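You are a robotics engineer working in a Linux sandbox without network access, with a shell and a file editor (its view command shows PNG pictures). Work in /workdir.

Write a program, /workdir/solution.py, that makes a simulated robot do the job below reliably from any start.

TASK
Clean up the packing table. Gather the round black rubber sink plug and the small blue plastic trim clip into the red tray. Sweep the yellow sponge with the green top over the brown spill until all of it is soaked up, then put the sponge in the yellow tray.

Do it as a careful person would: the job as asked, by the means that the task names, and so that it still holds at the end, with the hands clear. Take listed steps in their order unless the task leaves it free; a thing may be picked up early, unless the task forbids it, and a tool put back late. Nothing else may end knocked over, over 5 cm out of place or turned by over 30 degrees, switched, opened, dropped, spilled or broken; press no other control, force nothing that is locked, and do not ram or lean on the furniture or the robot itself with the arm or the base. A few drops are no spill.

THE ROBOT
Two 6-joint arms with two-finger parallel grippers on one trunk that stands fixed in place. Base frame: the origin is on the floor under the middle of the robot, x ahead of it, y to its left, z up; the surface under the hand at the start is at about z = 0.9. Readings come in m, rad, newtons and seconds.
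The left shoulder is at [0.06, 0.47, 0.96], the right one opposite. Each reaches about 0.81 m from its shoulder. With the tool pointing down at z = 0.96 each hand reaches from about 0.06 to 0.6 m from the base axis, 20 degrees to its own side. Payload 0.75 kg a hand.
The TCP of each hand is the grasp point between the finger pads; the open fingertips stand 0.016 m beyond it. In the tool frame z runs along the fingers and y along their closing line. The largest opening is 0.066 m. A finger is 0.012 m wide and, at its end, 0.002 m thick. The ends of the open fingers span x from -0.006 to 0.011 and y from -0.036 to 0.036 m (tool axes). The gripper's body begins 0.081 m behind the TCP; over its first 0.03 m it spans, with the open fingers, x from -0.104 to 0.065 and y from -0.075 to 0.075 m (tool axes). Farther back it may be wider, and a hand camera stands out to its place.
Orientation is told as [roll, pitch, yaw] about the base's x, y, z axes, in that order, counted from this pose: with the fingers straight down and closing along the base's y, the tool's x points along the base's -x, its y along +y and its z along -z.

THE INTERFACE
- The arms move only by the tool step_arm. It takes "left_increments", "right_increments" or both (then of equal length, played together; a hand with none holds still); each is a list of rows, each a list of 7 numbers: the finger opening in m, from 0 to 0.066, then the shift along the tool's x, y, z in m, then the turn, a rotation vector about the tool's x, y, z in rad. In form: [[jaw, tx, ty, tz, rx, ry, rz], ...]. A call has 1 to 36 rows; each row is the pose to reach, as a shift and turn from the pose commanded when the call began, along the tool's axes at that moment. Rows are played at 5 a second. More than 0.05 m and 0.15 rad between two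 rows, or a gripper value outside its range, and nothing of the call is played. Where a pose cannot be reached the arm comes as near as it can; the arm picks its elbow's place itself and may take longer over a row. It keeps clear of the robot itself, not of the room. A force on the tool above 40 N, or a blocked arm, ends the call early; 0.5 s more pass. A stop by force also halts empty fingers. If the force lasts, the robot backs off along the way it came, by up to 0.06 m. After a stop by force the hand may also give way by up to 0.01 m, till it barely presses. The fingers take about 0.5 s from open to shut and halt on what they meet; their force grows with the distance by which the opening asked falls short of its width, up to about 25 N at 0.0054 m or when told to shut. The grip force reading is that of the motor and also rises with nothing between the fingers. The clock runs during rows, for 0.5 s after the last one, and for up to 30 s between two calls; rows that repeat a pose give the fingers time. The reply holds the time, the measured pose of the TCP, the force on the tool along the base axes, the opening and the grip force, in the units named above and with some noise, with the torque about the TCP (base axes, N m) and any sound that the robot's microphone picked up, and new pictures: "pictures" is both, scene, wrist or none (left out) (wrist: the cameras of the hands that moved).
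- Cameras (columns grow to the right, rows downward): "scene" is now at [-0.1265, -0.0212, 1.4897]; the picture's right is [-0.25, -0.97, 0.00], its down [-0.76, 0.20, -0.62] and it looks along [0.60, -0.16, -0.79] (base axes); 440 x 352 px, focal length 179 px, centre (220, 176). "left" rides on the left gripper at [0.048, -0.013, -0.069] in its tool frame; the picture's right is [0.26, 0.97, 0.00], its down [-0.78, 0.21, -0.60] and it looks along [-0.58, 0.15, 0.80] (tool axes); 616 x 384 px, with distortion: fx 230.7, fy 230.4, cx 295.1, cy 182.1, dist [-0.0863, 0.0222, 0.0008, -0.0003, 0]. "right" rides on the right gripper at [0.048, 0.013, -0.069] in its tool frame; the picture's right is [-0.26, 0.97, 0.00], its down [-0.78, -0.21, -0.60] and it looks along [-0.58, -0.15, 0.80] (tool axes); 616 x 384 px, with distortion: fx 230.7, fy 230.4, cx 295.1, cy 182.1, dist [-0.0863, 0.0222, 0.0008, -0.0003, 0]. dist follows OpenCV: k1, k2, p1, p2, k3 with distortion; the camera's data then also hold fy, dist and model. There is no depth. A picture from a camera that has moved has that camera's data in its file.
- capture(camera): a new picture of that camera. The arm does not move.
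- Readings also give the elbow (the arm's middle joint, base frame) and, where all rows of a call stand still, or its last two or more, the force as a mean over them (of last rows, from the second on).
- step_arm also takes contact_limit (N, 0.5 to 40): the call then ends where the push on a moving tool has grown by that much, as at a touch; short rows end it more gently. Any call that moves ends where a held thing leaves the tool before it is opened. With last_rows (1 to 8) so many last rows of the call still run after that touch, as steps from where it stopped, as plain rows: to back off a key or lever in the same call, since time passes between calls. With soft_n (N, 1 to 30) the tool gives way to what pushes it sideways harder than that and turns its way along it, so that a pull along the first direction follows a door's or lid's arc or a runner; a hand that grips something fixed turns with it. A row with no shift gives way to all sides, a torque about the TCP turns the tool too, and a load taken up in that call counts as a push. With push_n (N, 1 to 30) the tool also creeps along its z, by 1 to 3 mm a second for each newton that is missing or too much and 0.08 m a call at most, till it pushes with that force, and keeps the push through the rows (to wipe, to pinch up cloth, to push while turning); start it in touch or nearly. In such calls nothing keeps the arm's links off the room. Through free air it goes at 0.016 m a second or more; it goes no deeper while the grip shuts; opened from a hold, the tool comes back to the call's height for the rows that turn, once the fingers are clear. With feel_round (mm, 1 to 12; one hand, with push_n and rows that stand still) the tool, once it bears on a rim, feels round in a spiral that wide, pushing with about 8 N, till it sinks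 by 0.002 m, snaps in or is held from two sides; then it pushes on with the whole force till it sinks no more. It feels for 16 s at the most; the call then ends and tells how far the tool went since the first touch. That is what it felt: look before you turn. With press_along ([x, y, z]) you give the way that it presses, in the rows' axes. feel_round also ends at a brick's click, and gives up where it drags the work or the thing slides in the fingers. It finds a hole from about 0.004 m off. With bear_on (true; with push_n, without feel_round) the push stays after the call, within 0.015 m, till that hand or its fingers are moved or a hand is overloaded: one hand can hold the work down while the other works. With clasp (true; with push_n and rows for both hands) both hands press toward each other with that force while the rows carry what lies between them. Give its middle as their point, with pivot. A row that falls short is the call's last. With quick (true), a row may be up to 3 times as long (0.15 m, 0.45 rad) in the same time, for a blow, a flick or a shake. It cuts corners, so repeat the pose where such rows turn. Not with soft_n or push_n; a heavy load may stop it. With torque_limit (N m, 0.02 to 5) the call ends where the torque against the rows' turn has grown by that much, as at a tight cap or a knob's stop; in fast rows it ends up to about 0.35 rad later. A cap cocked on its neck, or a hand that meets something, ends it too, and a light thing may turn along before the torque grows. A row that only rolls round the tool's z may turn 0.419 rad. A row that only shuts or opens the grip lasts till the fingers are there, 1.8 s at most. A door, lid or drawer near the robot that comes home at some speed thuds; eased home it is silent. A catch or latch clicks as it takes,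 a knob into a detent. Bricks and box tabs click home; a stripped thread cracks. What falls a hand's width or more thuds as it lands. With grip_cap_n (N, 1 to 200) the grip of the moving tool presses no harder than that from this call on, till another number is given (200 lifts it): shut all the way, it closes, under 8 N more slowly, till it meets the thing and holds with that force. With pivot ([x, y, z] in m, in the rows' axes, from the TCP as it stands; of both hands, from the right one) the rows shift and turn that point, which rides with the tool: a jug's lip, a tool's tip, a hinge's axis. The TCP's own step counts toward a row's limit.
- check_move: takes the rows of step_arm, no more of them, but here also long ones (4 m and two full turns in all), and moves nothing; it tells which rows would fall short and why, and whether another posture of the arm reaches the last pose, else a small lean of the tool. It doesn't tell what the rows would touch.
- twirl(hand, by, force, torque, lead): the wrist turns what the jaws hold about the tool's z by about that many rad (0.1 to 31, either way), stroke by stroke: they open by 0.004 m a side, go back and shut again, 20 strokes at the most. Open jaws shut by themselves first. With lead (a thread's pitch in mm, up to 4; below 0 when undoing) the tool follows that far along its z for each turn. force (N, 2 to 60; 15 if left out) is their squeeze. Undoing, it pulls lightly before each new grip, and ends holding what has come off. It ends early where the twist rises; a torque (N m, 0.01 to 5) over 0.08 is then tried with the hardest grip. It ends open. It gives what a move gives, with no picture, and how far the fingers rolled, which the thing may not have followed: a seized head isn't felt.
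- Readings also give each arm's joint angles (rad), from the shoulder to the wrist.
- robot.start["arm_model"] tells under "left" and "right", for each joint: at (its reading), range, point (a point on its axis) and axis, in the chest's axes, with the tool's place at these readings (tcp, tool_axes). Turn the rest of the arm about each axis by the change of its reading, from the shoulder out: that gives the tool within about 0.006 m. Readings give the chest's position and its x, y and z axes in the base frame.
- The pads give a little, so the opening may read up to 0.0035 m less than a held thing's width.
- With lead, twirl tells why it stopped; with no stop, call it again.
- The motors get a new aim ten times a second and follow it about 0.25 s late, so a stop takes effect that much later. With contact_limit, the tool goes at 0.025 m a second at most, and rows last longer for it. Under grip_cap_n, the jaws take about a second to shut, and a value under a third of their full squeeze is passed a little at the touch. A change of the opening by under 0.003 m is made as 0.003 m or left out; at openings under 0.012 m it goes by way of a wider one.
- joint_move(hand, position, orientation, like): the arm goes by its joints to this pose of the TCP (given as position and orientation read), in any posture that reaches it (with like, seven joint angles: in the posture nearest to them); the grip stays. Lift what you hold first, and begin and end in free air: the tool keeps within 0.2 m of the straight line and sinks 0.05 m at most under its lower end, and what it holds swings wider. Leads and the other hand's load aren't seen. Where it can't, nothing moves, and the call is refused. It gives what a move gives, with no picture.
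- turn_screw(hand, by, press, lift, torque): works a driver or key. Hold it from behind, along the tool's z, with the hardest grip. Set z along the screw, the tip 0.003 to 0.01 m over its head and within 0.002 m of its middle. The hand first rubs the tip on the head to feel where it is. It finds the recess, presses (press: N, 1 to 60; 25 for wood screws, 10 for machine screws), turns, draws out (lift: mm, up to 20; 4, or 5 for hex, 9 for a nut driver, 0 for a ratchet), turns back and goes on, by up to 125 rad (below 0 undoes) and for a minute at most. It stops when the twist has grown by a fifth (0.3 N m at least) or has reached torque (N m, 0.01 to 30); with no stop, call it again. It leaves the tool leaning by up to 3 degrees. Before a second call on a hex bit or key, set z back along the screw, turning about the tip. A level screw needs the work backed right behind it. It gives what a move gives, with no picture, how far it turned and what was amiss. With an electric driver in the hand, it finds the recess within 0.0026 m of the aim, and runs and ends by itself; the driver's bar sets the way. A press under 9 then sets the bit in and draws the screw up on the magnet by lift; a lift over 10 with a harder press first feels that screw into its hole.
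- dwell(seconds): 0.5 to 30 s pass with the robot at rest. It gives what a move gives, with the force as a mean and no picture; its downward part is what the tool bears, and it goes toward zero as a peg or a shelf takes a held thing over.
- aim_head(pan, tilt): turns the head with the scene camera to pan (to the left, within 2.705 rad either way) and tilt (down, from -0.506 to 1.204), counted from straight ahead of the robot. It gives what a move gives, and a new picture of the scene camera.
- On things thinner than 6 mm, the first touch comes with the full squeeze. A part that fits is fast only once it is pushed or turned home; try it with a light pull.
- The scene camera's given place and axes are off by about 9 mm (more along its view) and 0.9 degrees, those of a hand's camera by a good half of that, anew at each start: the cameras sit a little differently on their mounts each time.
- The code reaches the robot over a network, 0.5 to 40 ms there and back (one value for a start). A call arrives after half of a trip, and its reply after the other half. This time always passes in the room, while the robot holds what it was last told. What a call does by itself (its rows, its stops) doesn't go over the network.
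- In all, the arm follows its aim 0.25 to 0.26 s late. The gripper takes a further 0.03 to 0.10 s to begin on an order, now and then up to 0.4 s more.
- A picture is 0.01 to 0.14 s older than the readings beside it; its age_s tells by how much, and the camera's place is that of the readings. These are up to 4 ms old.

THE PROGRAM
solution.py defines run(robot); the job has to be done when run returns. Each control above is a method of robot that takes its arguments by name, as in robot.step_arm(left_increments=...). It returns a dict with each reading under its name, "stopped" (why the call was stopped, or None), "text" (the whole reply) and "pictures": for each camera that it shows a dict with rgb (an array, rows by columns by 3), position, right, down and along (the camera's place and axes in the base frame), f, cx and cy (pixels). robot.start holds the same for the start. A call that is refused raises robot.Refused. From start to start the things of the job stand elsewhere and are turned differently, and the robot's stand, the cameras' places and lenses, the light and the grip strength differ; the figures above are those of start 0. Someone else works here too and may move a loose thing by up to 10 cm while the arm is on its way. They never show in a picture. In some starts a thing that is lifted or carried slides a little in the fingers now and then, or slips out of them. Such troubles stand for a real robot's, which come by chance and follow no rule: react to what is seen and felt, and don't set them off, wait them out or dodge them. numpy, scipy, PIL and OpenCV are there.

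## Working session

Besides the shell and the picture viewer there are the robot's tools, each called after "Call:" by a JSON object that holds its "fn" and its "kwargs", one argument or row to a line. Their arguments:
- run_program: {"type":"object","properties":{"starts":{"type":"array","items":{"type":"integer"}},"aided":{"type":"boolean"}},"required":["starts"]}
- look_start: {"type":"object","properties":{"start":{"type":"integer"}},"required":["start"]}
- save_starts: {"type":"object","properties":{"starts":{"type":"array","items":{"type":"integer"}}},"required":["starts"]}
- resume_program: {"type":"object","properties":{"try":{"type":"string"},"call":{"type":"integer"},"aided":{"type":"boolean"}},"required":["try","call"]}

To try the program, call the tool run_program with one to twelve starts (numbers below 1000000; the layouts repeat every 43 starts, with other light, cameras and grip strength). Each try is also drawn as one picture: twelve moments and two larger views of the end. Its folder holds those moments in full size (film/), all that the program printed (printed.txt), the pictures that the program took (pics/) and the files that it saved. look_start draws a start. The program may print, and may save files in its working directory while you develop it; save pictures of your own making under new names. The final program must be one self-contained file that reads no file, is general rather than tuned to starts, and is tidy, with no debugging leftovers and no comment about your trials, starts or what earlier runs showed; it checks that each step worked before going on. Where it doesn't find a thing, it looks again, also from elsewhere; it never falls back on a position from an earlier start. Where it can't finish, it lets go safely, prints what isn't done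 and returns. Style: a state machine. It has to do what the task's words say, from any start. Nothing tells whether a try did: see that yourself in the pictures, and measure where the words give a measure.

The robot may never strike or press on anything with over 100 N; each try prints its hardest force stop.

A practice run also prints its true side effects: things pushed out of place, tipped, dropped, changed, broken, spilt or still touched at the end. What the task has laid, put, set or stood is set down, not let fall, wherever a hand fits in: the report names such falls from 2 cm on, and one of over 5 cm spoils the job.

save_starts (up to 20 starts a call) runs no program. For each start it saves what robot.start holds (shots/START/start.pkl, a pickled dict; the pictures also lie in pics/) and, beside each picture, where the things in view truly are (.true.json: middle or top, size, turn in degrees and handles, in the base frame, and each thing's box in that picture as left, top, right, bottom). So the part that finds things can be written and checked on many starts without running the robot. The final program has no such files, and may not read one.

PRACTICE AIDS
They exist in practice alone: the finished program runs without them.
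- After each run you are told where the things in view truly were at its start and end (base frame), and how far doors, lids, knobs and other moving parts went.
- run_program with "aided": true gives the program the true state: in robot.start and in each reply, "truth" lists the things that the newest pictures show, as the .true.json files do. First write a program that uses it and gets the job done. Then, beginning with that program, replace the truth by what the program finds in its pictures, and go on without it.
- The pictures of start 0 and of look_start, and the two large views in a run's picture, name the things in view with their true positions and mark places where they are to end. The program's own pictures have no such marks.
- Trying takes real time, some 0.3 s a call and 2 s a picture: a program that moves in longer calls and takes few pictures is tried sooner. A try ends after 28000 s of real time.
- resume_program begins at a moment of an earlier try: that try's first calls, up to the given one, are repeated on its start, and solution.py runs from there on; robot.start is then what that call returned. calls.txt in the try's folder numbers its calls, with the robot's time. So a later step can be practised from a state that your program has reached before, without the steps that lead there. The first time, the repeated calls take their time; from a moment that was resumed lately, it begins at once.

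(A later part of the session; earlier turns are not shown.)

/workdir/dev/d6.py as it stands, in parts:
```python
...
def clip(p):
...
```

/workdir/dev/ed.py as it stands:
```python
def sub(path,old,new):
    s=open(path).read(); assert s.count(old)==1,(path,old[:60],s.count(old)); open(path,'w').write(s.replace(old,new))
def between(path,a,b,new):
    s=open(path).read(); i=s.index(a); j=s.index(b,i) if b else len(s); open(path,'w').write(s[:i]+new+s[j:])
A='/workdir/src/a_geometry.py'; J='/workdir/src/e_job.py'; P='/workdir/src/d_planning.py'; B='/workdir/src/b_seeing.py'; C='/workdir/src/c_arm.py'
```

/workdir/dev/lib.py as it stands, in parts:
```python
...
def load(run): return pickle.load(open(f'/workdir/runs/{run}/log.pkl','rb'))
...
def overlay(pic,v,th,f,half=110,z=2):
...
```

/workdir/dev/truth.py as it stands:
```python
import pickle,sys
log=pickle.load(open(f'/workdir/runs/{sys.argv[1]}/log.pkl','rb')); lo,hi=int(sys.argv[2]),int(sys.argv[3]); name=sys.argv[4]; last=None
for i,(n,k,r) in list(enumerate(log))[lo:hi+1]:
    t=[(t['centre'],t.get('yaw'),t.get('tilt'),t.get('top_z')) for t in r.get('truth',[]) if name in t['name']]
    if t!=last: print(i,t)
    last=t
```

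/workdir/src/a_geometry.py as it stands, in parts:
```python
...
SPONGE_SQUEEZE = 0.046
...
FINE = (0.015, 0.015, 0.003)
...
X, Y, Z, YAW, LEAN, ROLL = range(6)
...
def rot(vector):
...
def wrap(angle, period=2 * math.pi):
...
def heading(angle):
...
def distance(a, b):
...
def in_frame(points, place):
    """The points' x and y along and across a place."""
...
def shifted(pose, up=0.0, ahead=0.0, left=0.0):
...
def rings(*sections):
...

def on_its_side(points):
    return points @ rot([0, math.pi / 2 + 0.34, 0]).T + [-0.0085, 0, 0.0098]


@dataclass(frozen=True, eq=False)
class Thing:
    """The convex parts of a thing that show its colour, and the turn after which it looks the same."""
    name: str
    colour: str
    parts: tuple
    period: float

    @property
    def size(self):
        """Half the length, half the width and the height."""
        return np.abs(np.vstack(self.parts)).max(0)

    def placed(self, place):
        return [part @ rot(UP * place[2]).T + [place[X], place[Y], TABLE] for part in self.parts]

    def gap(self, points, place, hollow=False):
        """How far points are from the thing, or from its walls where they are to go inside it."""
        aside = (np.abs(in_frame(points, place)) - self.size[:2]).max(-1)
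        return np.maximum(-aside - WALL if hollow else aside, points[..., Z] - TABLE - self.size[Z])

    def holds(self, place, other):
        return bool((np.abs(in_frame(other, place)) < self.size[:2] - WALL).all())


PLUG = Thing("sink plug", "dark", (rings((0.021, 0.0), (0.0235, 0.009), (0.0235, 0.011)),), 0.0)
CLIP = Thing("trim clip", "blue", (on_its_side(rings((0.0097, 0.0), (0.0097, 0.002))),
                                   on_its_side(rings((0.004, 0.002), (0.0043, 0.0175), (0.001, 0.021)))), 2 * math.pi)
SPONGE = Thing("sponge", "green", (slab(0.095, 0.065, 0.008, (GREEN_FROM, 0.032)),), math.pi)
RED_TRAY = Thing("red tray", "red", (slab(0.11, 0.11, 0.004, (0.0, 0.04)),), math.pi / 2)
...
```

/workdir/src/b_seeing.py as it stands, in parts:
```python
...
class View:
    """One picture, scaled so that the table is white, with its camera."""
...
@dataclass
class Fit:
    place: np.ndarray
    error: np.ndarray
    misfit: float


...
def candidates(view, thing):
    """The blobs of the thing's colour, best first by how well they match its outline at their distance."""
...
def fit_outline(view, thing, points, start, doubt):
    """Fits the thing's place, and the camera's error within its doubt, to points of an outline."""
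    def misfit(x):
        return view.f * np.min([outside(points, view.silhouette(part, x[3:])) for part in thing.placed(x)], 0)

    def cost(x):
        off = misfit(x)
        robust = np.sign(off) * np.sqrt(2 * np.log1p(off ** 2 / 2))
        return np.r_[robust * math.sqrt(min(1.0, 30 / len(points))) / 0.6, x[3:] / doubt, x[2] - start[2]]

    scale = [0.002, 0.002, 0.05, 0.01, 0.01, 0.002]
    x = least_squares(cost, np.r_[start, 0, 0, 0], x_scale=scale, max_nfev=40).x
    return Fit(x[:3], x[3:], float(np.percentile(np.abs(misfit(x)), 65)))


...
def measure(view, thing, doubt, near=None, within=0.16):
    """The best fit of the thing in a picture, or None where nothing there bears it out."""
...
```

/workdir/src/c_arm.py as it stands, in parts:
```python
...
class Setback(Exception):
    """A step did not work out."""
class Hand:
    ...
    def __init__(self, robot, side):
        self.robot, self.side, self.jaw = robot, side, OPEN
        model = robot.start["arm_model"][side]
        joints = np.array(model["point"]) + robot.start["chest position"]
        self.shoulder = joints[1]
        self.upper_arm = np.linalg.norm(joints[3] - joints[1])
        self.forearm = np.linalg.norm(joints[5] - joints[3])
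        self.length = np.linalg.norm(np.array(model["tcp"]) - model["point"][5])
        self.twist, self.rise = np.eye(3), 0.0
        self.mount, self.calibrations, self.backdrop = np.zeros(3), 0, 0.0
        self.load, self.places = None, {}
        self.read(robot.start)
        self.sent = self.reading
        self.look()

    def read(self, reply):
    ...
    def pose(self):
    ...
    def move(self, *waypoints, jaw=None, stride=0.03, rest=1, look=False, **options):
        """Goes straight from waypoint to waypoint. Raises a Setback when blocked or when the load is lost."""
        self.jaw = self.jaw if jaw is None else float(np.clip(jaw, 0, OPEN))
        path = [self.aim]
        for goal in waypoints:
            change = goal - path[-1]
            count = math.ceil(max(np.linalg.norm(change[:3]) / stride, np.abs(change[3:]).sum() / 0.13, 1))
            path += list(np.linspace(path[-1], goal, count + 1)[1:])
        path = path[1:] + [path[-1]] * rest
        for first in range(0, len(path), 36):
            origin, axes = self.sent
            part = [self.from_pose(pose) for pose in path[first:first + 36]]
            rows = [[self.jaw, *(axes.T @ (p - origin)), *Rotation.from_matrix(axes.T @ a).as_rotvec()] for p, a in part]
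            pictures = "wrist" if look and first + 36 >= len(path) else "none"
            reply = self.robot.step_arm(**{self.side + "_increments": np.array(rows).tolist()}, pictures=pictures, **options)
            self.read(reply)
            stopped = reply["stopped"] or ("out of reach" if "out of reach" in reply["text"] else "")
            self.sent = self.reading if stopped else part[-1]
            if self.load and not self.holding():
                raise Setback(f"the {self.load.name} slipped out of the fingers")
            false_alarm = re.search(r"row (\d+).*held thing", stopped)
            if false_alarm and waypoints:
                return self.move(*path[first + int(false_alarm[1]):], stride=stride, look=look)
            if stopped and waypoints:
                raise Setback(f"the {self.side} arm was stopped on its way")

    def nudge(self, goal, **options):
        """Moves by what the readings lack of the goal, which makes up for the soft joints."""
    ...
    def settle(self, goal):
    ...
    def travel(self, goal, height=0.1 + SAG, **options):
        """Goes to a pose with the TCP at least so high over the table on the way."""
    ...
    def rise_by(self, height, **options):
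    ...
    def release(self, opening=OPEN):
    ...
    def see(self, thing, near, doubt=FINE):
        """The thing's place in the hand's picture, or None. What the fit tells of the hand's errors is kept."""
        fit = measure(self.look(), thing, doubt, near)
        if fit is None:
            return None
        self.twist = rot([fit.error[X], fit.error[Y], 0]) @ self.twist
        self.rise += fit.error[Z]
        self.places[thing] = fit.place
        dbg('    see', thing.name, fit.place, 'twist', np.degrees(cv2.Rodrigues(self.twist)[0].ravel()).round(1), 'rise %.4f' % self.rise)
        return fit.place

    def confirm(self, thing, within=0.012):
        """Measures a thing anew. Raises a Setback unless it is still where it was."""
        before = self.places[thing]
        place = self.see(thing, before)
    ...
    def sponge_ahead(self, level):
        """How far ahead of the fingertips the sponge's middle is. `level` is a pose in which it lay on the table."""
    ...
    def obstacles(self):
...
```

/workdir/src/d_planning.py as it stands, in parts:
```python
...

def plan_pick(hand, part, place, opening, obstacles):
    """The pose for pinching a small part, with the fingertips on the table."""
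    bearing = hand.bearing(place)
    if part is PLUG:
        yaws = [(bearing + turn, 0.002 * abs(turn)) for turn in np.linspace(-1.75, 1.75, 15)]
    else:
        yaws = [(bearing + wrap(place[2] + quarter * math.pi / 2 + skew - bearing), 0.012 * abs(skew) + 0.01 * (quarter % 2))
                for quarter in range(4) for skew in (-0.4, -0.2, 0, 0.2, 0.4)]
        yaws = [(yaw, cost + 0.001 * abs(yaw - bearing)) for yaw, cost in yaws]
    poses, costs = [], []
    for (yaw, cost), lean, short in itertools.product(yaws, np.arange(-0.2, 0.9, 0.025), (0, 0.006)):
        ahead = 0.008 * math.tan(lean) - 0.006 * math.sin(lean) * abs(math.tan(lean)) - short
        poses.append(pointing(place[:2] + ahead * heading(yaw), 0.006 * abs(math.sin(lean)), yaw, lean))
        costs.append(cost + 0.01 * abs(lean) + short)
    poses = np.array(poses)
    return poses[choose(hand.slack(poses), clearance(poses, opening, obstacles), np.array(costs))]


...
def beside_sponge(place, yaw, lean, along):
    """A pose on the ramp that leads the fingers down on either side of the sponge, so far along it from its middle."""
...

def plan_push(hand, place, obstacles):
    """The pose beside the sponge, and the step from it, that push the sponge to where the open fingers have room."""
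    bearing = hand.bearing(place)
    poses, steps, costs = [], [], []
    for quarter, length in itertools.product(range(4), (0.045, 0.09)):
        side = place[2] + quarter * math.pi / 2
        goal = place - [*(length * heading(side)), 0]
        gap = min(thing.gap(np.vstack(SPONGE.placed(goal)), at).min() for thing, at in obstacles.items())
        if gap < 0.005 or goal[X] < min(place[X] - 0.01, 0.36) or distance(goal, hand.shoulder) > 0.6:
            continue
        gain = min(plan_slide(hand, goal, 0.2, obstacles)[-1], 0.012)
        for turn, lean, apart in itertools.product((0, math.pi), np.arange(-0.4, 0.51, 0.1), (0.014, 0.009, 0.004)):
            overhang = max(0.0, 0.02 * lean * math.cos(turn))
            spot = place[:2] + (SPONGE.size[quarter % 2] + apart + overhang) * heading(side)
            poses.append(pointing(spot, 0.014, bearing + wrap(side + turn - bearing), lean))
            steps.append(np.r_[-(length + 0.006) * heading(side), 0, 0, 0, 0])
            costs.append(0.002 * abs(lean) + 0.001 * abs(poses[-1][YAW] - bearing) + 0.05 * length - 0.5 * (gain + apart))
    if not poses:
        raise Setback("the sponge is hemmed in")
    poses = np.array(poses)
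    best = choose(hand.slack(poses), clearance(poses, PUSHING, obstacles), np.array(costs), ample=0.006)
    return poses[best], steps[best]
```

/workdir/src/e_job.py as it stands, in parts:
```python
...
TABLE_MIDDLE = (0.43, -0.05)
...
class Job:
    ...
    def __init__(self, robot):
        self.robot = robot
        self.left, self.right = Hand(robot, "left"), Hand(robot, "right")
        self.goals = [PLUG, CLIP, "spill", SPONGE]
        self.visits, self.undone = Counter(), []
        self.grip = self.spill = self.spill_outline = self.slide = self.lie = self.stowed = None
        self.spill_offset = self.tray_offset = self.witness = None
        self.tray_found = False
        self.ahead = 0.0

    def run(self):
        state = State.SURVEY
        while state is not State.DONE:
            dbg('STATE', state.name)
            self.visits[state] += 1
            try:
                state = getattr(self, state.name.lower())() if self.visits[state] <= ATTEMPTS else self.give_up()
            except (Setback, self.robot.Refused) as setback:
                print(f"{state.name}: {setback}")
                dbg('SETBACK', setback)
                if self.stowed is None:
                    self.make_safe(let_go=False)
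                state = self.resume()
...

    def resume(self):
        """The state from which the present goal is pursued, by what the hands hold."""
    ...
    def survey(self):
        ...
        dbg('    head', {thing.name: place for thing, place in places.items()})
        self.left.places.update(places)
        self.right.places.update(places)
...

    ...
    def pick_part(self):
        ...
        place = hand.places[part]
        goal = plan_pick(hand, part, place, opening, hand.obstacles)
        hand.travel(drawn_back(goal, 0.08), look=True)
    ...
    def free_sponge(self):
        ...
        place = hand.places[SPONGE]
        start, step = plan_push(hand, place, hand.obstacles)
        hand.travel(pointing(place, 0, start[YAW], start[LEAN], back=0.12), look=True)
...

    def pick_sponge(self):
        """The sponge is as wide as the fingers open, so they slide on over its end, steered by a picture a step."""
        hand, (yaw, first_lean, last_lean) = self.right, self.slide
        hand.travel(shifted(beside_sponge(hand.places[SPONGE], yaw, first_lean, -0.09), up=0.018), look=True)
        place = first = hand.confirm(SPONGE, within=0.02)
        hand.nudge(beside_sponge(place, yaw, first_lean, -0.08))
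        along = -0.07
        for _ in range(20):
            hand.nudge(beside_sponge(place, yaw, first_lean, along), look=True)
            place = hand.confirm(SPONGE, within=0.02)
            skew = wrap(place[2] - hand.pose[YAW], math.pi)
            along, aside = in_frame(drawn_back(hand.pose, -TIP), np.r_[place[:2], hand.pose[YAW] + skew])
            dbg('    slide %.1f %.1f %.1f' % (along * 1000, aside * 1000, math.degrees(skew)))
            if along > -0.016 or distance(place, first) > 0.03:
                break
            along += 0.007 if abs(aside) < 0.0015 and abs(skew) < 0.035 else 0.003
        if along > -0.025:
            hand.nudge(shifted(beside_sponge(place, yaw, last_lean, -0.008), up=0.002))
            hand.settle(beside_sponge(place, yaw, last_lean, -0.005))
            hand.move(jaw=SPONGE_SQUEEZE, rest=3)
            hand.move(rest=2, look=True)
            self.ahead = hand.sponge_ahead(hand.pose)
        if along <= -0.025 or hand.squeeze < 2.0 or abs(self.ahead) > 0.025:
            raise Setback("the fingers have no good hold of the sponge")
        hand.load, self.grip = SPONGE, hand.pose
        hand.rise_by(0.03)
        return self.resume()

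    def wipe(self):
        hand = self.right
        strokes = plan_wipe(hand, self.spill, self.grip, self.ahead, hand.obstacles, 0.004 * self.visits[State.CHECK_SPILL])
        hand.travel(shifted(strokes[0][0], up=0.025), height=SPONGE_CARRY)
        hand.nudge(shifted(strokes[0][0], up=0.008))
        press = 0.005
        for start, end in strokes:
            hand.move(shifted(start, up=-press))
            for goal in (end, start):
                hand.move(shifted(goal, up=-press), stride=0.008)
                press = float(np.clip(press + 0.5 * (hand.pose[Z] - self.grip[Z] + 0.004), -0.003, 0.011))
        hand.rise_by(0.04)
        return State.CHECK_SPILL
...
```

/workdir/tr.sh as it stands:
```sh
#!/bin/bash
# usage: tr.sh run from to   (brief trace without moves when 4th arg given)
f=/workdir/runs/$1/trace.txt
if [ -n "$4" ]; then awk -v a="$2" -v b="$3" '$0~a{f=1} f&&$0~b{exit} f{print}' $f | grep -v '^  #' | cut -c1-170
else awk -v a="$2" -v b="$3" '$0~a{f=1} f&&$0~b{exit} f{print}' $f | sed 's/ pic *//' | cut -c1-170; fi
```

```bash
cd /workdir; grep -B5 -A2 'stopped in' runs/036_start10/trace.txt | grep -v 'held thing' | grep -B5 -A1 'force' | cut -c1-220; echo; tail -75 runs/036_start3/trace.txt | grep -v '  fit ' | cut -c1-130 | tail -62
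```

```text
    slide -20.9 0.8 -0.8
  #138 r t=182.0 n=2 p=[0.4059, 0.0175, 0.9312] o=[0.026, -0.316, 0.785] F=[-15.9, -24.0, -5.3] w=0.0658 ff=0.0 pic   
    fit sponge [0.4192 0.0304 3.931 ] err [0. 0.] -0.0002 match 0.56 misfit 0.36 shown 0.92 belied 0.01
    see sponge [0.4192 0.0304 3.931 ] twist [-1.8 -0.4  0. ] rise -0.0024
    slide -13.8 0.3 -0.3
  #139 r t=183.2 n=3 p=[0.407, 0.0191, 0.9262] o=[0.026, -0.342, 0.789] F=[-15.5, -20.1, -5.0] w=0.0658 ff=0.0 pic  stopped in row 3 (right hand): the force on the tool passed its limit at 40 N (the readings are from aft
  #140 r t=184.3 n=3 p=[0.4071, 0.0192, 0.9266] o=[0.026, -0.342, 0.789] F=[-14.64, -20.31, -4.73] w=0.0658 ff=0.1 pic   
--
    slide -18.7 0.3 -1.7
  #242 r t=304.4 n=2 p=[0.4016, -0.0036, 0.9311] o=[0.011, -0.225, 1.15] F=[-17.6, -23.0, -6.3] w=0.066 ff=0.1 pic   
    fit sponge [0.4089 0.0112 4.2431] err [-0.1 -0.1] 0.0001 match 0.58 misfit 0.33 shown 0.94 belied 0.01
    see sponge [0.4089 0.0112 4.2431] twist [-1.8 -0.1  0. ] rise -0.0016
    slide -13.4 -0.1 -3.0
  #243 r t=305.5 n=4 p=[0.4003, -0.0028, 0.922] o=[0.012, -0.246, 1.147] F=[-14.2, -18.2, -7.0] w=0.066 ff=0.1 pic  stopped in row 3 (right hand): the force on the tool passed its limit at 40 N (the readings are from aft
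  #244 r t=306.6 n=3 p=[0.4004, -0.0027, 0.9224] o=[0.012, -0.246, 1.147] F=[-13.4, -17.56, -5.43] w=0.066 ff=0.0 pic   

  #481 r t=596.6 n=1 p=[0.4536, -0.0588, 0.9561] o=[0.002, -0.433, 0.93] F=[-4.54, -3.56, -7.38] w=0.0656 ff=0.0 pic   
    TRUE [ 0.456 -0.058  0.921  0.941]
    lie [ 0.4595 -0.0517  0.9385] [0.1122 0.0105] tilt 6.5
  #482 r t=597.8 n=2 p=[0.4538, -0.0587, 0.9566] o=[0.0, -0.435, 0.93] F=[3.3, 2.7, -4.2] w=0.0605 ff=0.0 pic   
    TRUE [ 0.459 -0.06   0.916  0.932]
  #483 r t=598.7 n=2 p=[0.4518, -0.0566, 0.9567] o=[0.0, -0.435, 0.93] F=[10.2, 8.8, -1.2] w=0.0557 ff=0.1 pic   
    TRUE [ 0.459 -0.06   0.916  0.932]
  #484 r t=599.6 n=2 p=[0.4499, -0.0544, 0.9571] o=[-0.002, -0.436, 0.932] F=[15.4, 13.5, 0.6] w=0.0506 ff=0.0 pic   
    TRUE [ 0.459 -0.06   0.916  0.932]
  #485 r t=600.6 n=2 p=[0.4475, -0.0539, 0.9567] o=[-0.002, -0.431, 0.932] F=[10.0, 10.4, 0.4] w=0.0454 ff=0.0 pic   
    TRUE [ 0.459 -0.06   0.916  0.932]
  #486 r t=601.9 n=4 p=[0.4482, -0.0527, 0.9556] o=[-0.003, -0.44, 0.932] F=[14.0, 12.9, 3.1] w=0.0454 ff=0.1 pic   
    TRUE [ 0.459 -0.06   0.916  0.932]
  #487 r t=603.3 n=4 p=[0.4476, -0.0535, 0.9509] o=[-0.004, -0.442, 0.93] F=[13.1, 14.0, 3.1] w=0.0454 ff=0.2 pic   
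    TRUE [ 0.459 -0.06   0.916  0.932]
  #488 r t=604.6 n=4 p=[0.4482, -0.0528, 0.9503] o=[-0.005, -0.447, 0.93] F=[11.0, 10.4, 3.7] w=0.0454 ff=0.0 pic   
    TRUE [ 0.459 -0.06   0.916  0.932]
  #489 r t=606.0 n=4 p=[0.4481, -0.0529, 0.9473] o=[-0.005, -0.45, 0.931] F=[11.5, 10.5, 5.3] w=0.0454 ff=0.1 pic   
    TRUE [ 0.459 -0.06   0.916  0.932]
  #490 r t=607.3 n=4 p=[0.448, -0.0528, 0.9446] o=[-0.007, -0.455, 0.93] F=[10.5, 10.1, 5.4] w=0.0454 ff=0.0 pic   
    TRUE [ 0.459 -0.06   0.916  0.933]
  #491 r t=608.7 n=4 p=[0.4483, -0.0526, 0.9431] o=[-0.009, -0.461, 0.932] F=[9.2, 8.0, 7.4] w=0.0454 ff=0.1 pic   
    TRUE [ 0.459 -0.06   0.916  0.933]
  #492 r t=609.6 n=2 p=[0.4468, -0.0515, 0.9428] o=[-0.005, -0.46, 0.932] F=[6.7, 4.8, 4.7] w=0.0506 ff=0.1 pic   
    TRUE [ 0.46  -0.06   0.916  0.933]
  #493 r t=610.5 n=2 p=[0.4451, -0.0502, 0.9427] o=[-0.007, -0.459, 0.934] F=[-0.2, -0.7, 2.3] w=0.0557 ff=0.0 pic   
    TRUE [ 0.46  -0.06   0.916  0.933]
  #494 r t=611.5 n=2 p=[0.4435, -0.0488, 0.9426] o=[-0.005, -0.459, 0.936] F=[6.6, 6.1, 6.2] w=0.0605 ff=0.1 pic   
    TRUE [ 0.46  -0.06   0.916  0.934]
  #495 r t=612.4 n=2 p=[0.4419, -0.0469, 0.941] o=[-0.01, -0.463, 0.932] F=[11.8, 9.6, 7.1] w=0.0656 ff=0.0 pic   
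    TRUE [ 0.46  -0.06   0.916  0.934]
  #496 r t=613.2 n=1 p=[0.4417, -0.0469, 0.9409] o=[-0.01, -0.463, 0.932] F=[10.77, 10.46, 6.29] w=0.0656 ff=0.1 pic   
    TRUE [ 0.46  -0.06   0.916  0.934]
    lie [ 0.4628 -0.0535  0.9346] [ 0.037  -0.0094] tilt 2.2
  #497 r t=614.7 n=4 p=[0.4402, -0.0476, 0.9409] o=[-0.009, -0.454, 0.93] F=[-4.9, -4.1, -3.2] w=0.0656 ff=0.0 pic   
    TRUE [ 0.46  -0.06   0.916  0.933]
  #498 r t=616.0 n=4 p=[0.4397, -0.0478, 0.9426] o=[-0.007, -0.449, 0.932] F=[-2.6, -3.2, -3.8] w=0.0656 ff=0.0 pic   
    TRUE [ 0.459 -0.06   0.916  0.933]
  #499 r t=617.4 n=4 p=[0.4394, -0.0482, 0.9444] o=[-0.007, -0.445, 0.932] F=[-2.0, -3.8, -4.6] w=0.0656 ff=0.4 pic   
    TRUE [ 0.459 -0.06   0.916  0.933]
  #500 r t=618.7 n=4 p=[0.4386, -0.0482, 0.947] o=[-0.005, -0.438, 0.932] F=[-2.5, -2.9, -6.8] w=0.0656 ff=0.7 pic   
    TRUE [ 0.459 -0.06   0.916  0.933]
  #501 r t=620.1 n=4 p=[0.4383, -0.0483, 0.9502] o=[-0.004, -0.435, 0.93] F=[-2.1, -3.2, -7.4] w=0.0656 ff=0.3 pic   
    TRUE [ 0.458 -0.061  0.916  0.932]
  #502 r t=621.4 n=4 p=[0.4381, -0.0483, 0.9533] o=[-0.002, -0.429, 0.927] F=[-2.8, -3.6, -9.6] w=0.0656 ff=0.0 pic   
    TRUE [ 0.458 -0.061  0.916  0.932]
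  #503 r t=622.8 n=4 p=[0.4374, -0.0484, 0.955] o=[0.0, -0.424, 0.927] F=[-0.5, -1.4, -9.5] w=0.0656 ff=0.0 pic   
    TRUE [ 0.458 -0.061  0.916  0.932]
  #504 r t=623.5 n=1 p=[0.4374, -0.0482, 0.9555] o=[0.0, -0.426, 0.927] F=[0.2, -1.11, -8.63] w=0.0656 ff=0.2 pic   
    TRUE [ 0.458 -0.061  0.916  0.932]
    lie [ 0.459  -0.0554  0.9338] [ 0.0092 -0.0012] tilt 0.5
  #505 r t=625.0 n=4 p=[0.4379, -0.0471, 0.9619] o=[0.0, -0.428, 0.929] F=[-1.0, -1.7, -8.7] w=0.0656 ff=0.0 pic   
    TRUE [ 0.458 -0.061  0.916  0.932]
  #506 r t=626.4 n=4 p=[0.4379, -0.0474, 0.9647] o=[0.0, -0.424, 0.929] F=[-1.0, 0.0, -9.6] w=0.0656 ff=0.0 pic   
    TRUE [ 0.458 -0.061  0.916  0.932]
  #507 r t=627.7 n=4 p=[0.4383, -0.0466, 0.9698] o=[0.0, -0.424, 0.929] F=[-0.4, -1.5, -9.6] w=0.0656 ff=0.1 pic   
    TRUE [ 0.458 -0.061  0.916  0.932]
  #508 r t=628.5 n=1 p=[0.4384, -0.0465, 0.9703] o=[0.0, -0.426, 0.929] F=[-0.46, -0.4, -8.96] w=0.0656 ff=0.1 pic   
    TRUE [ 0.458 -0.061  0.916  0.932]
    lie [ 0.4585 -0.0554  0.9337] [ 0.0092 -0.0001] tilt 0.5
  #509 r t=629.8 n=3 p=[0.4384, -0.0461, 1.008] o=[0.0, -0.422, 0.93] F=[-0.7, 0.6, -8.9] w=0.0656 ff=0.0 pic   
    TRUE [ 0.458 -0.061  0.916  0.932]
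```

```bash
cd /workdir; ./tr.sh 031_start44 'STATE SET_DOWN' 'STATE PICK_PART' | cut -c1-150 | head -40; python3 dev/truth.py 031_start44 10 40 plug; python3 - <<'EOF'
import pickle
log=pickle.load(open('/workdir/runs/031_start44/log.pkl','rb'))
for i in (10,30): print([t for t in log[i][2]['truth'] if 'plug' in t['name']])
EOF
```

```text
STATE SET_DOWN_PART
  #18 l t=34.1 n=9 p=[0.4932, 0.1442, 0.9953] o=[-0.04, -0.234, -0.627] F=[13.3, -7.9, 2.8] w=0.044 ff=10.4
  #19 l t=35.5 n=3 p=[0.4928, 0.1437, 0.9957] o=[-0.04, -0.236, -0.628] F=[4.43, -2.38, -3.06] w=0.0559 ff=0.1
  #20 l t=39.8 n=3 p=[0.4925, 0.1436, 0.9967] o=[-0.04, -0.236, -0.628] F=[9.84, -6.46, 0.71] w=0.0 ff=7.7
SETBACK the sink plug slipped out of the fingers
  #21 l t=41.1 n=3 p=[0.4925, 0.1435, 0.9969] o=[-0.04, -0.237, -0.628] F=[8.2, -5.56, 0.84] w=0.0059 ff=0.1
  #22 l t=42.0 n=2 p=[0.4925, 0.1435, 0.9971] o=[-0.04, -0.237, -0.628] F=[1.4, -0.3, -3.6] w=0.0059 ff=0.0
  #23 l t=43.4 n=2 p=[0.4926, 0.1434, 0.9973] o=[-0.04, -0.239, -0.628] F=[3.93, -2.2, -2.15] w=0.066 ff=0.1
STATE FIND_PART
  #24 l t=44.9 n=5 p=[0.484, 0.1181, 1.0518] o=[-0.042, -0.32, -0.677] F=[1.84, -0.6, -7.68] w=0.066 ff=0.1
    fit red tray [0.5418 0.0699 0.6909] err [0.2 0.2] -0.0055 match 0.96 misfit 0.25 shown 0.99 belied 0.01
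    see red tray [0.5418 0.0699 0.6909] twist [ 2.6 -0.2 -0. ] rise -0.0034
    in tray sink plug []
  #25 l t=47.4 n=9 p=[0.4885, 0.2516, 1.0396] o=[-0.051, 0.0, -0.468] F=[12.04, -6.34, 2.31] w=0.066 ff=0.1
    fit sink plug [ 0.4747  0.1493 -0.0738] err [-1.8 -1.1] 0.0072 match 0.79 misfit 3.68 shown 0.87 belied 0.13
  #26 l t=51.2 n=16 p=[0.2211, 0.4708, 1.1226] o=[-0.054, -0.028, -0.496] F=[8.84, -0.78, 6.92] w=0.066 ff=0.0
  #27 aim_head {'pan': 0.0, 'tilt': 0.8}
  #28 l t=56.2 n=17 p=[0.4614, 0.1968, 1.0513] o=[-0.049, -0.027, -0.597] F=[-16.47, 11.9, -9.28] w=0.066 ff=0.0
    fit sink plug [0.4749 0.1548 0.0017] err [-1.4 -1.6] 0.0092 match 0.82 misfit 2.58 shown 0.88 belied 0.12
  #29 l t=59.5 n=13 p=[0.3036, 0.1169, 1.0937] o=[-0.028, 0.014, 0.002] F=[10.05, -12.81, 4.09] w=0.066 ff=0.2
  #30 l t=62.3 n=11 p=[0.4489, 0.1677, 1.0525] o=[-0.044, -0.031, -0.655] F=[-18.94, 13.36, -10.7] w=0.066 ff=0.0
    fit sink plug [ 0.475   0.1576 -0.158 ] err [-1.2 -1.8] 0.0093 match 0.82 misfit 2.30 shown 0.88 belied 0.12
  #31 l t=65.5 n=13 p=[0.2743, 0.288, 1.0994] o=[-0.051, 0.005, -0.005] F=[10.5, -7.09, 5.32] w=0.066 ff=0.0
  #32 l t=69.5 n=17 p=[0.647, 0.417, 1.0345] o=[-0.064, -0.431, -0.058] F=[-23.08, 1.37, -8.13] w=0.066 ff=0.1
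  #33 l t=72.7 n=13 p=[0.4451, 0.3, 1.094] o=[-0.048, 0.025, 0.0] F=[19.77, -7.34, 7.33] w=0.066 ff=0.1
  #34 l t=75.4 n=11 p=[0.4572, 0.1725, 1.0527] o=[-0.045, -0.045, -0.632] F=[-18.74, 14.09, -10.77] w=0.066 ff=0.0
    fit sink plug [ 0.4746  0.1568 -0.1044] err [-1.2 -1.7] 0.0097 match 0.83 misfit 2.36 shown 0.89 belied 0.11
  #35 l t=78.5 n=12 p=[0.4341, 0.098, 1.0865] o=[-0.218, -0.168, 0.004] F=[10.61, -9.01, 2.23] w=0.066 ff=0.1
  #36 l t=81.6 n=12 p=[0.4566, 0.1708, 1.0551] o=[-0.046, -0.04, -0.644] F=[-0.86, -0.23, 3.38] w=0.066 ff=0.2
    fit sink plug [0.4732 0.1576 0.0164] err [-1.1 -1.6] 0.0094 match 0.82 misfit 2.07 shown 0.88 belied 0.12
  #37 l t=85.2 n=15 p=[0.2233, 0.0962, 1.094] o=[-0.028, 0.005, 0.002] F=[8.49, -16.99, 6.35] w=0.066 ff=0.1
  #38 l t=88.8 n=15 p=[0.4378, 0.167, 1.0517] o=[-0.04, -0.031, -0.669] F=[-17.41, 13.11, -9.85] w=0.066 ff=0.1
    fit sink plug [ 0.476   0.1568 -0.1212] err [-1.2 -1.9] 0.0093 match 0.81 misfit 2.49 shown 0.87 belied 0.13
  #39 l t=92.4 n=15 p=[0.3233, -0.0322, 1.0885] o=[-0.416, -0.194, 0.0] F=[4.63, -8.11, 0.69] w=0.066 ff=0.0
SETBACK the sink plug is nowhere to be seen
STATE FIND_PART
  #40 l t=96.0 n=15 p=[0.4813, 0.1176, 1.0745] o=[-0.049, -0.354, -0.67] F=[11.39, -9.96, 8.7] w=0.066 ff=0.0
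    fit red tray [0.542  0.0684 0.6895] err [-0.4 -0.1] -0.0005 match 0.91 misfit 0.26 shown 0.99 belied 0.00
    see red tray [0.542  0.0684 0.6895] twist [ 2.3 -0.3 -0. ] rise -0.0038
    in tray sink plug []
10 [([0.496, 0.253, 0.91], -90.0, 0, None)]
16 [([0.493, 0.248, 0.911], -92.0, 0, None)]
17 [([0.492, 0.253, 0.914], -91.0, 1, None)]
18 [([0.492, 0.15, 0.984], -101.0, 13, None)]
19 [([0.464, 0.171, 0.911], -151.0, 147, None)]
[{'name': 'sink plug', 'centre': [0.496, 0.253, 0.91], 'size': [0.047, 0.047, 0.021], 'yaw': -90.0, 'tilt': 0, 'foot_top_z': [0.9, 0.921]}]
[{'name': 'sink plug', 'centre': [0.464, 0.171, 0.911], 'size': [0.047, 0.047, 0.021], 'yaw': -151.0, 'tilt': 147, 'foot_top_z': [0.885, 0.937]}]
```

```bash
cd /workdir; ./tr.sh 031_start48 'STATE FIND_SPONGE' 'STATE WITHDRAW' | cut -c1-150 | head -24; grep -n 'head {' runs/031_start48/trace.txt | cut -c1-400;  python3 dev/truth.py 031_start48 0 200 clip | tail -8; grep -n "in tray" runs/031_start48/trace.txt
```

```text
STATE FIND_SPONGE
  #115 r t=203.2 n=9 p=[0.2952, -0.2049, 1.0771] o=[-0.004, 0.053, 0.841] F=[9.62, 12.19, 5.34] w=0.066 ff=0.2
    fit sponge [ 0.3117 -0.1816  2.7452] err [2.  0.2] -0.0009 match 0.96 misfit 0.13 shown 1.00 belied 0.00
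    lie [ 0.3117 -0.1816  0.9324] tilt 2.0
    fit sponge [ 0.3114 -0.1777  2.7465] err [1.5 0.2] -0.0008 match 0.96 misfit 0.15 shown 1.00 belied 0.00
    see sponge [ 0.3114 -0.1777  2.7465] twist [ 3.7 -1.  -0. ] rise 0.0023
    carton [ 0.3909 -0.4225  1.5708] [ 0.3688 -0.403   1.5483] 0.3
    choose: slack 0.0350 room 0.0539 cost 0.0025
STATE PICK_SPONGE
  #116 r t=207.8 n=19 p=[0.2248, -0.143, 0.991] o=[-0.054, -0.21, -0.379] F=[0.3, 2.1, 6.6] w=0.066 ff=0.1
    fit sponge [ 0.3075 -0.1893  5.8946] err [-2.4  2.2] -0.0009 match 0.93 misfit 0.30 shown 0.99 belied 0.01
    see sponge [ 0.3075 -0.1893  5.8946] twist [ 1.3  1.1 -0.1] rise 0.0014
  #117 r t=209.1 n=3 p=[0.2306, -0.1556, 0.9512] o=[-0.04, -0.223, -0.379] F=[3.8, 11.8, 2.4] w=0.066 ff=0.1
  #118 r t=210.0 n=2 p=[0.2392, -0.1616, 0.9479] o=[-0.023, -0.229, -0.386] F=[5.0, 16.0, 0.7] w=0.066 ff=0.1
    fit sponge [ 0.3081 -0.1887  5.8993] err [-1.4  0.8] -0.0003 match 0.79 misfit 0.31 shown 0.94 belied 0.01
    see sponge [ 0.3081 -0.1887  5.8993] twist [-0.1  1.9 -0.1] rise 0.0011
    slide -70.8 -1.3 0.1
  #119 r t=211.1 n=2 p=[0.2464, -0.1632, 0.9475] o=[0.016, -0.234, -0.387] F=[4.7, 14.8, 0.0] w=0.066 ff=0.0
    fit sponge [ 0.308  -0.1883  2.7599] err [-0.2 -0.1] -0.0002 match 0.76 misfit 0.34 shown 0.97 belied 0.01
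    see sponge [ 0.308  -0.1883  2.7599] twist [-0.3  1.8 -0.1] rise 0.0010
    slide -63.2 0.3 0.2
  #120 r t=212.2 n=2 p=[0.2534, -0.1665, 0.9429] o=[0.024, -0.225, -0.382] F=[4.8, 12.5, 1.7] w=0.066 ff=0.0
    fit sponge [ 0.3081 -0.1878  2.7596] err [ 0.1 -0.2] -0.0001 match 0.73 misfit 0.29 shown 0.98 belied 0.01
    see sponge [ 0.3081 -0.1878  2.7596] twist [-0.2  1.6 -0.1] rise 0.0009
8:  #3 aim_head {'pan': 0.0, 'tilt': 0.8}
9:    head {'red tray': array([0.4336, 0.0658, 1.3963]), 'yellow tray': array([ 0.5169, -0.2172,  0.8727]), 'sponge': array([ 0.3063, -0.1954,  2.7925]), 'sink plug': array([0.4671, 0.295 , 0.    ]), 'brake pad box': array([ 0.3909, -0.4225,  1.5708])}
223:  #111 aim_head {'pan': 0.0, 'tilt': 0.8}
96 [([0.412, 0.081, 0.938], 135.0, 109, None)]
97 [([0.412, 0.081, 0.927], 135.0, 109, None)]
98 [([0.411, 0.081, 0.917], 134.0, 109, None)]
99 [([0.412, 0.081, 0.91], 134.0, 109, None)]
100 [([0.413, 0.08, 0.91], 134.0, 109, None)]
102 [([0.414, 0.082, 0.909], 133.0, 111, None)]
147 [([0.415, 0.083, 0.909], 133.0, 111, None)]
150 [([0.416, 0.085, 0.909], 132.0, 111, None)]
16:    in tray sink plug []
36:    in tray sink plug []
75:    in tray sink plug []
122:    in tray sink plug [(array([0.4479, 0.0496, 0.    ]), 0.97)]
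127:    in tray trim clip []
162:    in tray trim clip []
206:    in tray trim clip [(array([0.4197, 0.0796, 2.618 ]), 0.77)]
```

```bash
cd /workdir; python3 - <<'EOF'
exec(open('/workdir/dev/lib.py').read())
log=load('031_start44'); ims=[]
for i in (10,28,30):
    p=log[i][2].get('pictures')
    if not p: continue
    p=p['left']; v=View(p); b=candidates(v,PLUG)[0]; u,w=b.contour.mean(0).astype(int)
    ims.append(cv2.resize(np.ascontiguousarray(np.clip(np.pad(p['rgb'],((60,60),(60,60),(0,0)))[w:w+120,u:u+120,::-1]*1.6,0,255).astype(np.uint8)),None,fx=4,fy=4,interpolation=cv2.INTER_CUBIC))
cv2.imwrite('tmp/a.png',np.hstack(ims))
EOF
grep -n 'STATE\|SETBACK\|carton\|choose' runs/031_start48/trace.txt | sed -n '28,60p' | cut -c1-120; grep 'see sponge' runs/031_start48/trace.txt | tail -1;  python3 dev/truth.py 031_start48 0 300 'brake' | tail -2
```

```text
171:    choose: slack 0.0350 room 0.0172 cost 0.0003
185:STATE SET_DOWN_PART
189:    choose: slack 0.0350 room 0.0050 cost -0.0156
207:STATE FIND_TRAY
219:STATE MAP_SPILL
232:STATE FIND_SPONGE
238:    carton [ 0.3909 -0.4225  1.5708] [ 0.3688 -0.403   1.5483] 0.3
239:    choose: slack 0.0350 room 0.0539 cost 0.0025
240:STATE PICK_SPONGE
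296:STATE WIPE
297:    choose: slack 0.0350 room 0.0000 cost -0.0200
316:STATE CHECK_SPILL
322:STATE STOW_SPONGE
327:    choose: slack 0.0350 room 0.0094 cost 0.0012
331:SETBACK the sponge slipped out of the fingers
334:STATE FIND_SPONGE
338:STATE LEVEL_SPONGE
344:STATE FIND_SPONGE
348:STATE LEVEL_SPONGE
354:STATE FIND_SPONGE
360:    carton [ 0.3688 -0.403   1.5483] [ 0.377  -0.4013  1.5536] 0.11
361:    choose: slack 0.0350 room -0.0286 cost 0.0007
362:STATE FREE_SPONGE
363:SETBACK the sponge is hemmed in
364:STATE FIND_SPONGE
370:    carton [ 0.377  -0.4013  1.5536] [ 0.3764 -0.3998  1.5466] 0.14
371:    choose: slack 0.0350 room -0.0283 cost 0.0007
372:STATE FREE_SPONGE
373:SETBACK the sponge is hemmed in
374:STATE FIND_SPONGE
380:    carton [ 0.3764 -0.3998  1.5466] [ 0.3767 -0.3996  1.546 ] 0.13
381:    choose: slack 0.0350 room -0.0284 cost 0.0007
382:STATE FREE_SPONGE
    see sponge [ 0.3755 -0.2658  0.9407] twist [ 2.9 -1.6 -0.1] rise 0.0019
0 [([0.38, -0.4, 0.937], -86.0, 0, None)]
```

View /workdir/tmp/a.png

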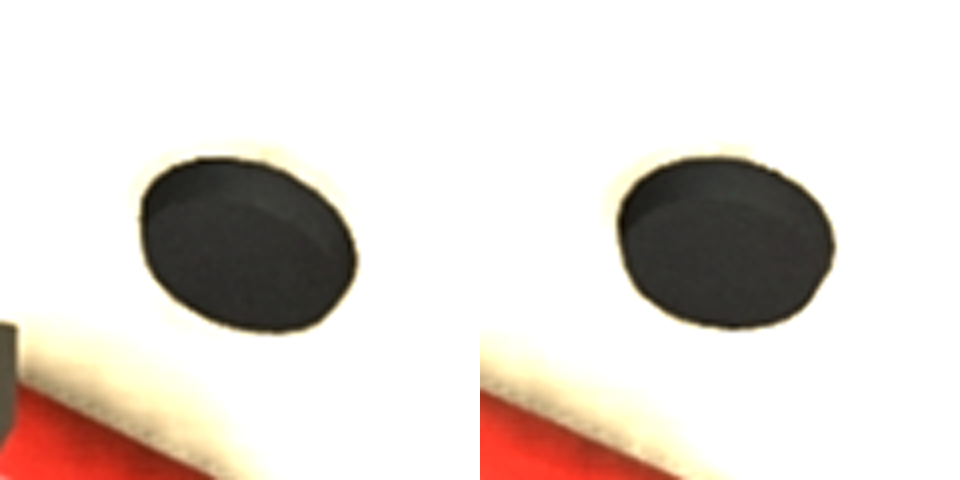

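```bash
cd /workdir; cat > /tmp/e.py <<'EOF'
exec(open('/workdir/dev/ed.py').read())
# shapes
between(A,'def on_its_side(points):','@dataclass(frozen','''def toppled(points, angle, shift):
    return points @ rot([0, angle, 0]).T + shift


''')
sub(A,'''    """The convex parts of a thing that show its colour, and the turn after which it looks the same."""''',
'''    """A thing's convex parts that show its colour, the turn after which it looks the same, and its shape when upset."""''')
sub(A,'''    period: float

''','''    period: float
    upset: "Thing" = None

''')
between(A,'PLUG = Thing(','SPONGE = Thing(','''DISC = rings((0.021, 0.0), (0.0235, 0.009), (0.0235, 0.011))
HEAD_AND_STEM = rings((0.0097, 0.0), (0.0097, 0.002)), rings((0.004, 0.002), (0.0043, 0.0175), (0.001, 0.021))
UPSET_PLUG = Thing("sink plug", "dark", (toppled(DISC, 2.57, [-0.004, 0, 0.0215]),), 2 * math.pi)
UPSET_CLIP = Thing("trim clip", "blue", HEAD_AND_STEM, 0.0)
PLUG = Thing("sink plug", "dark", (DISC,), 0.0, UPSET_PLUG)
CLIP = Thing("trim clip", "blue", tuple(toppled(p, 1.91, [-0.0085, 0, 0.0098]) for p in HEAD_AND_STEM), 2 * math.pi, UPSET_CLIP)
''')
sub(B,'''class Fit:
    place''','''class Fit:
    shape: Thing
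    place''')
sub(B,'return Fit(x[:3]','return Fit(thing, x[:3]')
sub(B,'''            return fit
    return None


def refine''','''            return fit
    return thing.upset and measure(view, thing.upset, doubt, near, within)


def refine''')
sub(C,'self.load, self.places = None, {}','self.load, self.places, self.shapes = None, {}, {}')
sub(C,'''        self.places[thing] = fit.place
''','''        self.places[thing], self.shapes[thing] = fit.place, fit.shape
''')
sub(C,"dbg('    see', thing.name,","dbg('    see', thing.name, 'UPSET' * (fit.shape is not thing),")
sub(C,'''count = math.ceil(max(np.linalg.norm(change[:3]) / stride, np.abs(change[3:]).sum() / 0.13, 1))''',
'''count = math.ceil(max(np.linalg.norm(change[:3]), 0.23 * np.abs(change[3:]).sum(), stride) / stride)''')
sub(P,'''def plan_pick(hand, part, place, opening, obstacles):''','''def plan_pick(hand, shape, place, opening, obstacles):''')
sub(P,'''    if part is PLUG:
        yaws''','''    if not shape.period:
        yaws''')
sub(P,'''    poses, costs = [], []
    for (yaw, cost), lean, short''','''    poses, costs, waist = [], [], 0.014 if shape is UPSET_PLUG else 0.008
    for (yaw, cost), lean, short''')
sub(P,'ahead = 0.008 * math.tan(lean)','ahead = waist * math.tan(lean)')
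s=open(J).read(); s=s.replace('plan_pick(hand, part, place','plan_pick(hand, hand.shapes[part], place'); open(J,'w').write(s)
# push
between(P,'def plan_push(','        gain = min(','''def plan_push(hand, place, obstacles, front):
    """The pose beside the sponge, and the step from it, that push the sponge to where the open fingers have room."""
    bearing = hand.bearing(place)
    poses, steps, costs = [], [], []
    for quarter, skew, length in itertools.product(range(4), (-0.5, 0, 0.5), (0.045, 0.09)):
        side = place[2] + quarter * math.pi / 2
        goal = place - [*(length * heading(side + skew)), 0]
        gap = min(thing.gap(np.vstack(SPONGE.placed(goal)), at).min() for thing, at in obstacles.items())
        if gap < 0.005 or goal[X] < min(place[X] - 0.01, front) or distance(goal, hand.shoulder) > 0.6:
            continue
''')
sub(P,'''            steps.append(np.r_[-(length + 0.006) * heading(side), 0, 0, 0, 0])
            costs.append(0.002 * abs(lean) + 0.001 * abs(poses[-1][YAW] - bearing) + 0.05 * length - 0.5 * (gain + apart))''',
'''            steps.append(np.r_[-(length + 0.006) * heading(side + skew), 0, 0, 0, 0])
            awkward = 0.002 * abs(lean) + 0.001 * abs(poses[-1][YAW] - bearing) + 0.008 * abs(skew)
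            costs.append(awkward + 0.05 * length - 0.5 * (gain + apart))''')
sub(J,'plan_push(hand, place, hand.obstacles)','plan_push(hand, place, hand.obstacles, self.front)')
sub(J,'''        self.left.places.update(places)''','''        self.front = min((place[X] for place in places.values()), default=TABLE_MIDDLE[X])
        self.left.places.update(places)''')
sub(J,'''self.slide = self.lie = self.stowed = None
        self.spill_offset = self.tray_offset = self.witness = None''','''self.slide = self.lie = self.stowed = None
        self.spill_offset = self.tray_offset = self.witness = self.resting = self.front = None''')
# slide-on with back-out
between(J,'    def pick_sponge(self):','    def wipe(self):','''    def pick_sponge(self):
        hand, (yaw, first_lean, last_lean) = self.right, self.slide
        hand.travel(shifted(beside_sponge(hand.places[SPONGE], yaw, first_lean, -0.09), up=0.018), look=True)
        hand.nudge(beside_sponge(hand.confirm(SPONGE, within=0.02), yaw, first_lean, -0.08))
        try:
            place = self.slide_on(yaw, first_lean)
            hand.nudge(shifted(beside_sponge(place, yaw, last_lean, -0.008), up=0.002), stride=0.01)
            hand.settle(beside_sponge(place, yaw, last_lean, -0.005))
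            hand.move(jaw=SPONGE_SQUEEZE, rest=3)
            hand.move(rest=2, look=True)
            self.ahead = hand.sponge_ahead(hand.pose)
            if hand.squeeze < 2.0 or abs(self.ahead) > 0.025:
                raise Setback("the fingers have no good hold of the sponge")
        except Setback:
            hand.release()
            hand.move(shifted(beside_sponge(hand.places[SPONGE], yaw, first_lean, -0.08), up=0.005), stride=0.01)
            raise
        hand.load, self.grip = SPONGE, hand.pose
        hand.rise_by(0.03)
        return self.resume()

    def slide_on(self, yaw, lean):
        """The sponge is as wide as the fingers open, so they slide on over its end, steered by a picture a step."""
        hand = self.right
        place = first = hand.places[SPONGE]
        along = goal = -0.07
        for _ in range(20):
            hand.nudge(beside_sponge(place, yaw, lean, goal), look=True)
            place = hand.confirm(SPONGE, within=0.02)
            skew = wrap(place[2] - hand.pose[YAW], math.pi)
            along, aside = in_frame(hand.tips, np.r_[place[:2], hand.pose[YAW] + skew])
            dbg('    slide %.1f %.1f %.1f' % (along * 1000, aside * 1000, math.degrees(skew)))
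            if along > -0.016 or distance(place, first) > 0.03:
                break
            goal = along + (0.007 if abs(aside) < 0.0015 and abs(skew) < 0.035 else 0.003)
        if along < -0.025:
            raise Setback("the fingers did not get round the sponge")
        return place

''')
sub(J,'''        self.robot = robot
        self.left''','''        self.robot, self.faults = robot, (Setback, robot.Refused, ValueError, IndexError, cv2.error)
        self.left''')
s=open(J).read(); s=s.replace('except (Setback, self.robot.Refused) as setback','except self.faults as setback'); open(J,'w').write(s)
EOF
python3 /tmp/e.py; python3 - <<'EOF'
exec(open('/workdir/dev/lib.py').read())
log=load('031_start44'); ims=[]
dbg=print
print(UPSET_PLUG.parts[0].min(0),UPSET_PLUG.parts[0].max(0), UPSET_PLUG.parts[0].mean(0))
for i in (25,28,30,34,38):
    p=log[i][2]['pictures']['left']; v=View(p); f=measure(v,PLUG,FINE); print(i,f and (f.shape is UPSET_PLUG,f.place))
    if f: ims.append(overlay(p,v,f.shape,f,half=55,z=3))
cv2.imwrite('tmp/a.png',np.hstack(ims))
EOF
```

```text
[-0.0217 -0.0235 -0.0005] [0.0217 0.0235 0.0329] [-0.0004  0.      0.0159]
    fit sink plug [ 0.4726  0.1376 -0.0089] err [-0.4 -1.7] -0.0014 match 0.82 misfit 3.14 shown 0.92 belied 0.08
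    fit sink plug [ 0.4835  0.424  -0.5566] err [-0.5  0. ] -0.0031 match 0.16 misfit 23.63 shown 0.09 belied 0.91
    fit sink plug [0.4638 0.1569 2.5506] err [1.  0.3] -0.0104 match 0.88 misfit 0.35 shown 0.99 belied 0.01
25 (True, array([0.4638, 0.1569, 2.5506]))
    fit sink plug [0.4713 0.1479 0.1895] err [-0.1 -1.2] -0.0 match 0.86 misfit 2.62 shown 0.93 belied 0.07
    fit sink plug [ 0.6372  0.5018 -0.0316] err [-0.2  1.8] -0.002 match 0.20 misfit 1.13 shown 0.19 belied 0.00
    fit sink plug [0.4626 0.156  2.554 ] err [0.6 0.2] -0.0087 match 0.89 misfit 0.24 shown 1.00 belied 0.00
28 (True, array([0.4626, 0.156 , 2.554 ]))
    fit sink plug [ 0.4736  0.1476 -0.0306] err [-1.  -1.7] 0.0006 match 0.87 misfit 2.34 shown 0.93 belied 0.07
    fit sink plug [0.4618 0.1552 8.8575] err [0.1 0.1] -0.0081 match 0.91 misfit 0.24 shown 0.99 belied 0.01
30 (True, array([0.4618, 0.1552, 8.8575]))
    fit sink plug [ 0.4721  0.1482 -0.066 ] err [-0.8 -1.5] -0.0002 match 0.87 misfit 2.39 shown 0.94 belied 0.06
    fit sink plug [0.4622 0.1553 2.5691] err [ 0.2 -0. ] -0.0086 match 0.90 misfit 0.20 shown 0.99 belied 0.01
34 (True, array([0.4622, 0.1553, 2.5691]))
    fit sink plug [0.4719 0.1486 0.0258] err [-0.7 -0.9] 0.0013 match 0.86 misfit 2.50 shown 0.91 belied 0.09
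    fit sink plug [0.4615 0.1544 2.5853] err [0.  0.3] -0.0076 match 0.91 misfit 0.18 shown 0.99 belied 0.01
38 (True, array([0.4615, 0.1544, 2.5853]))
```

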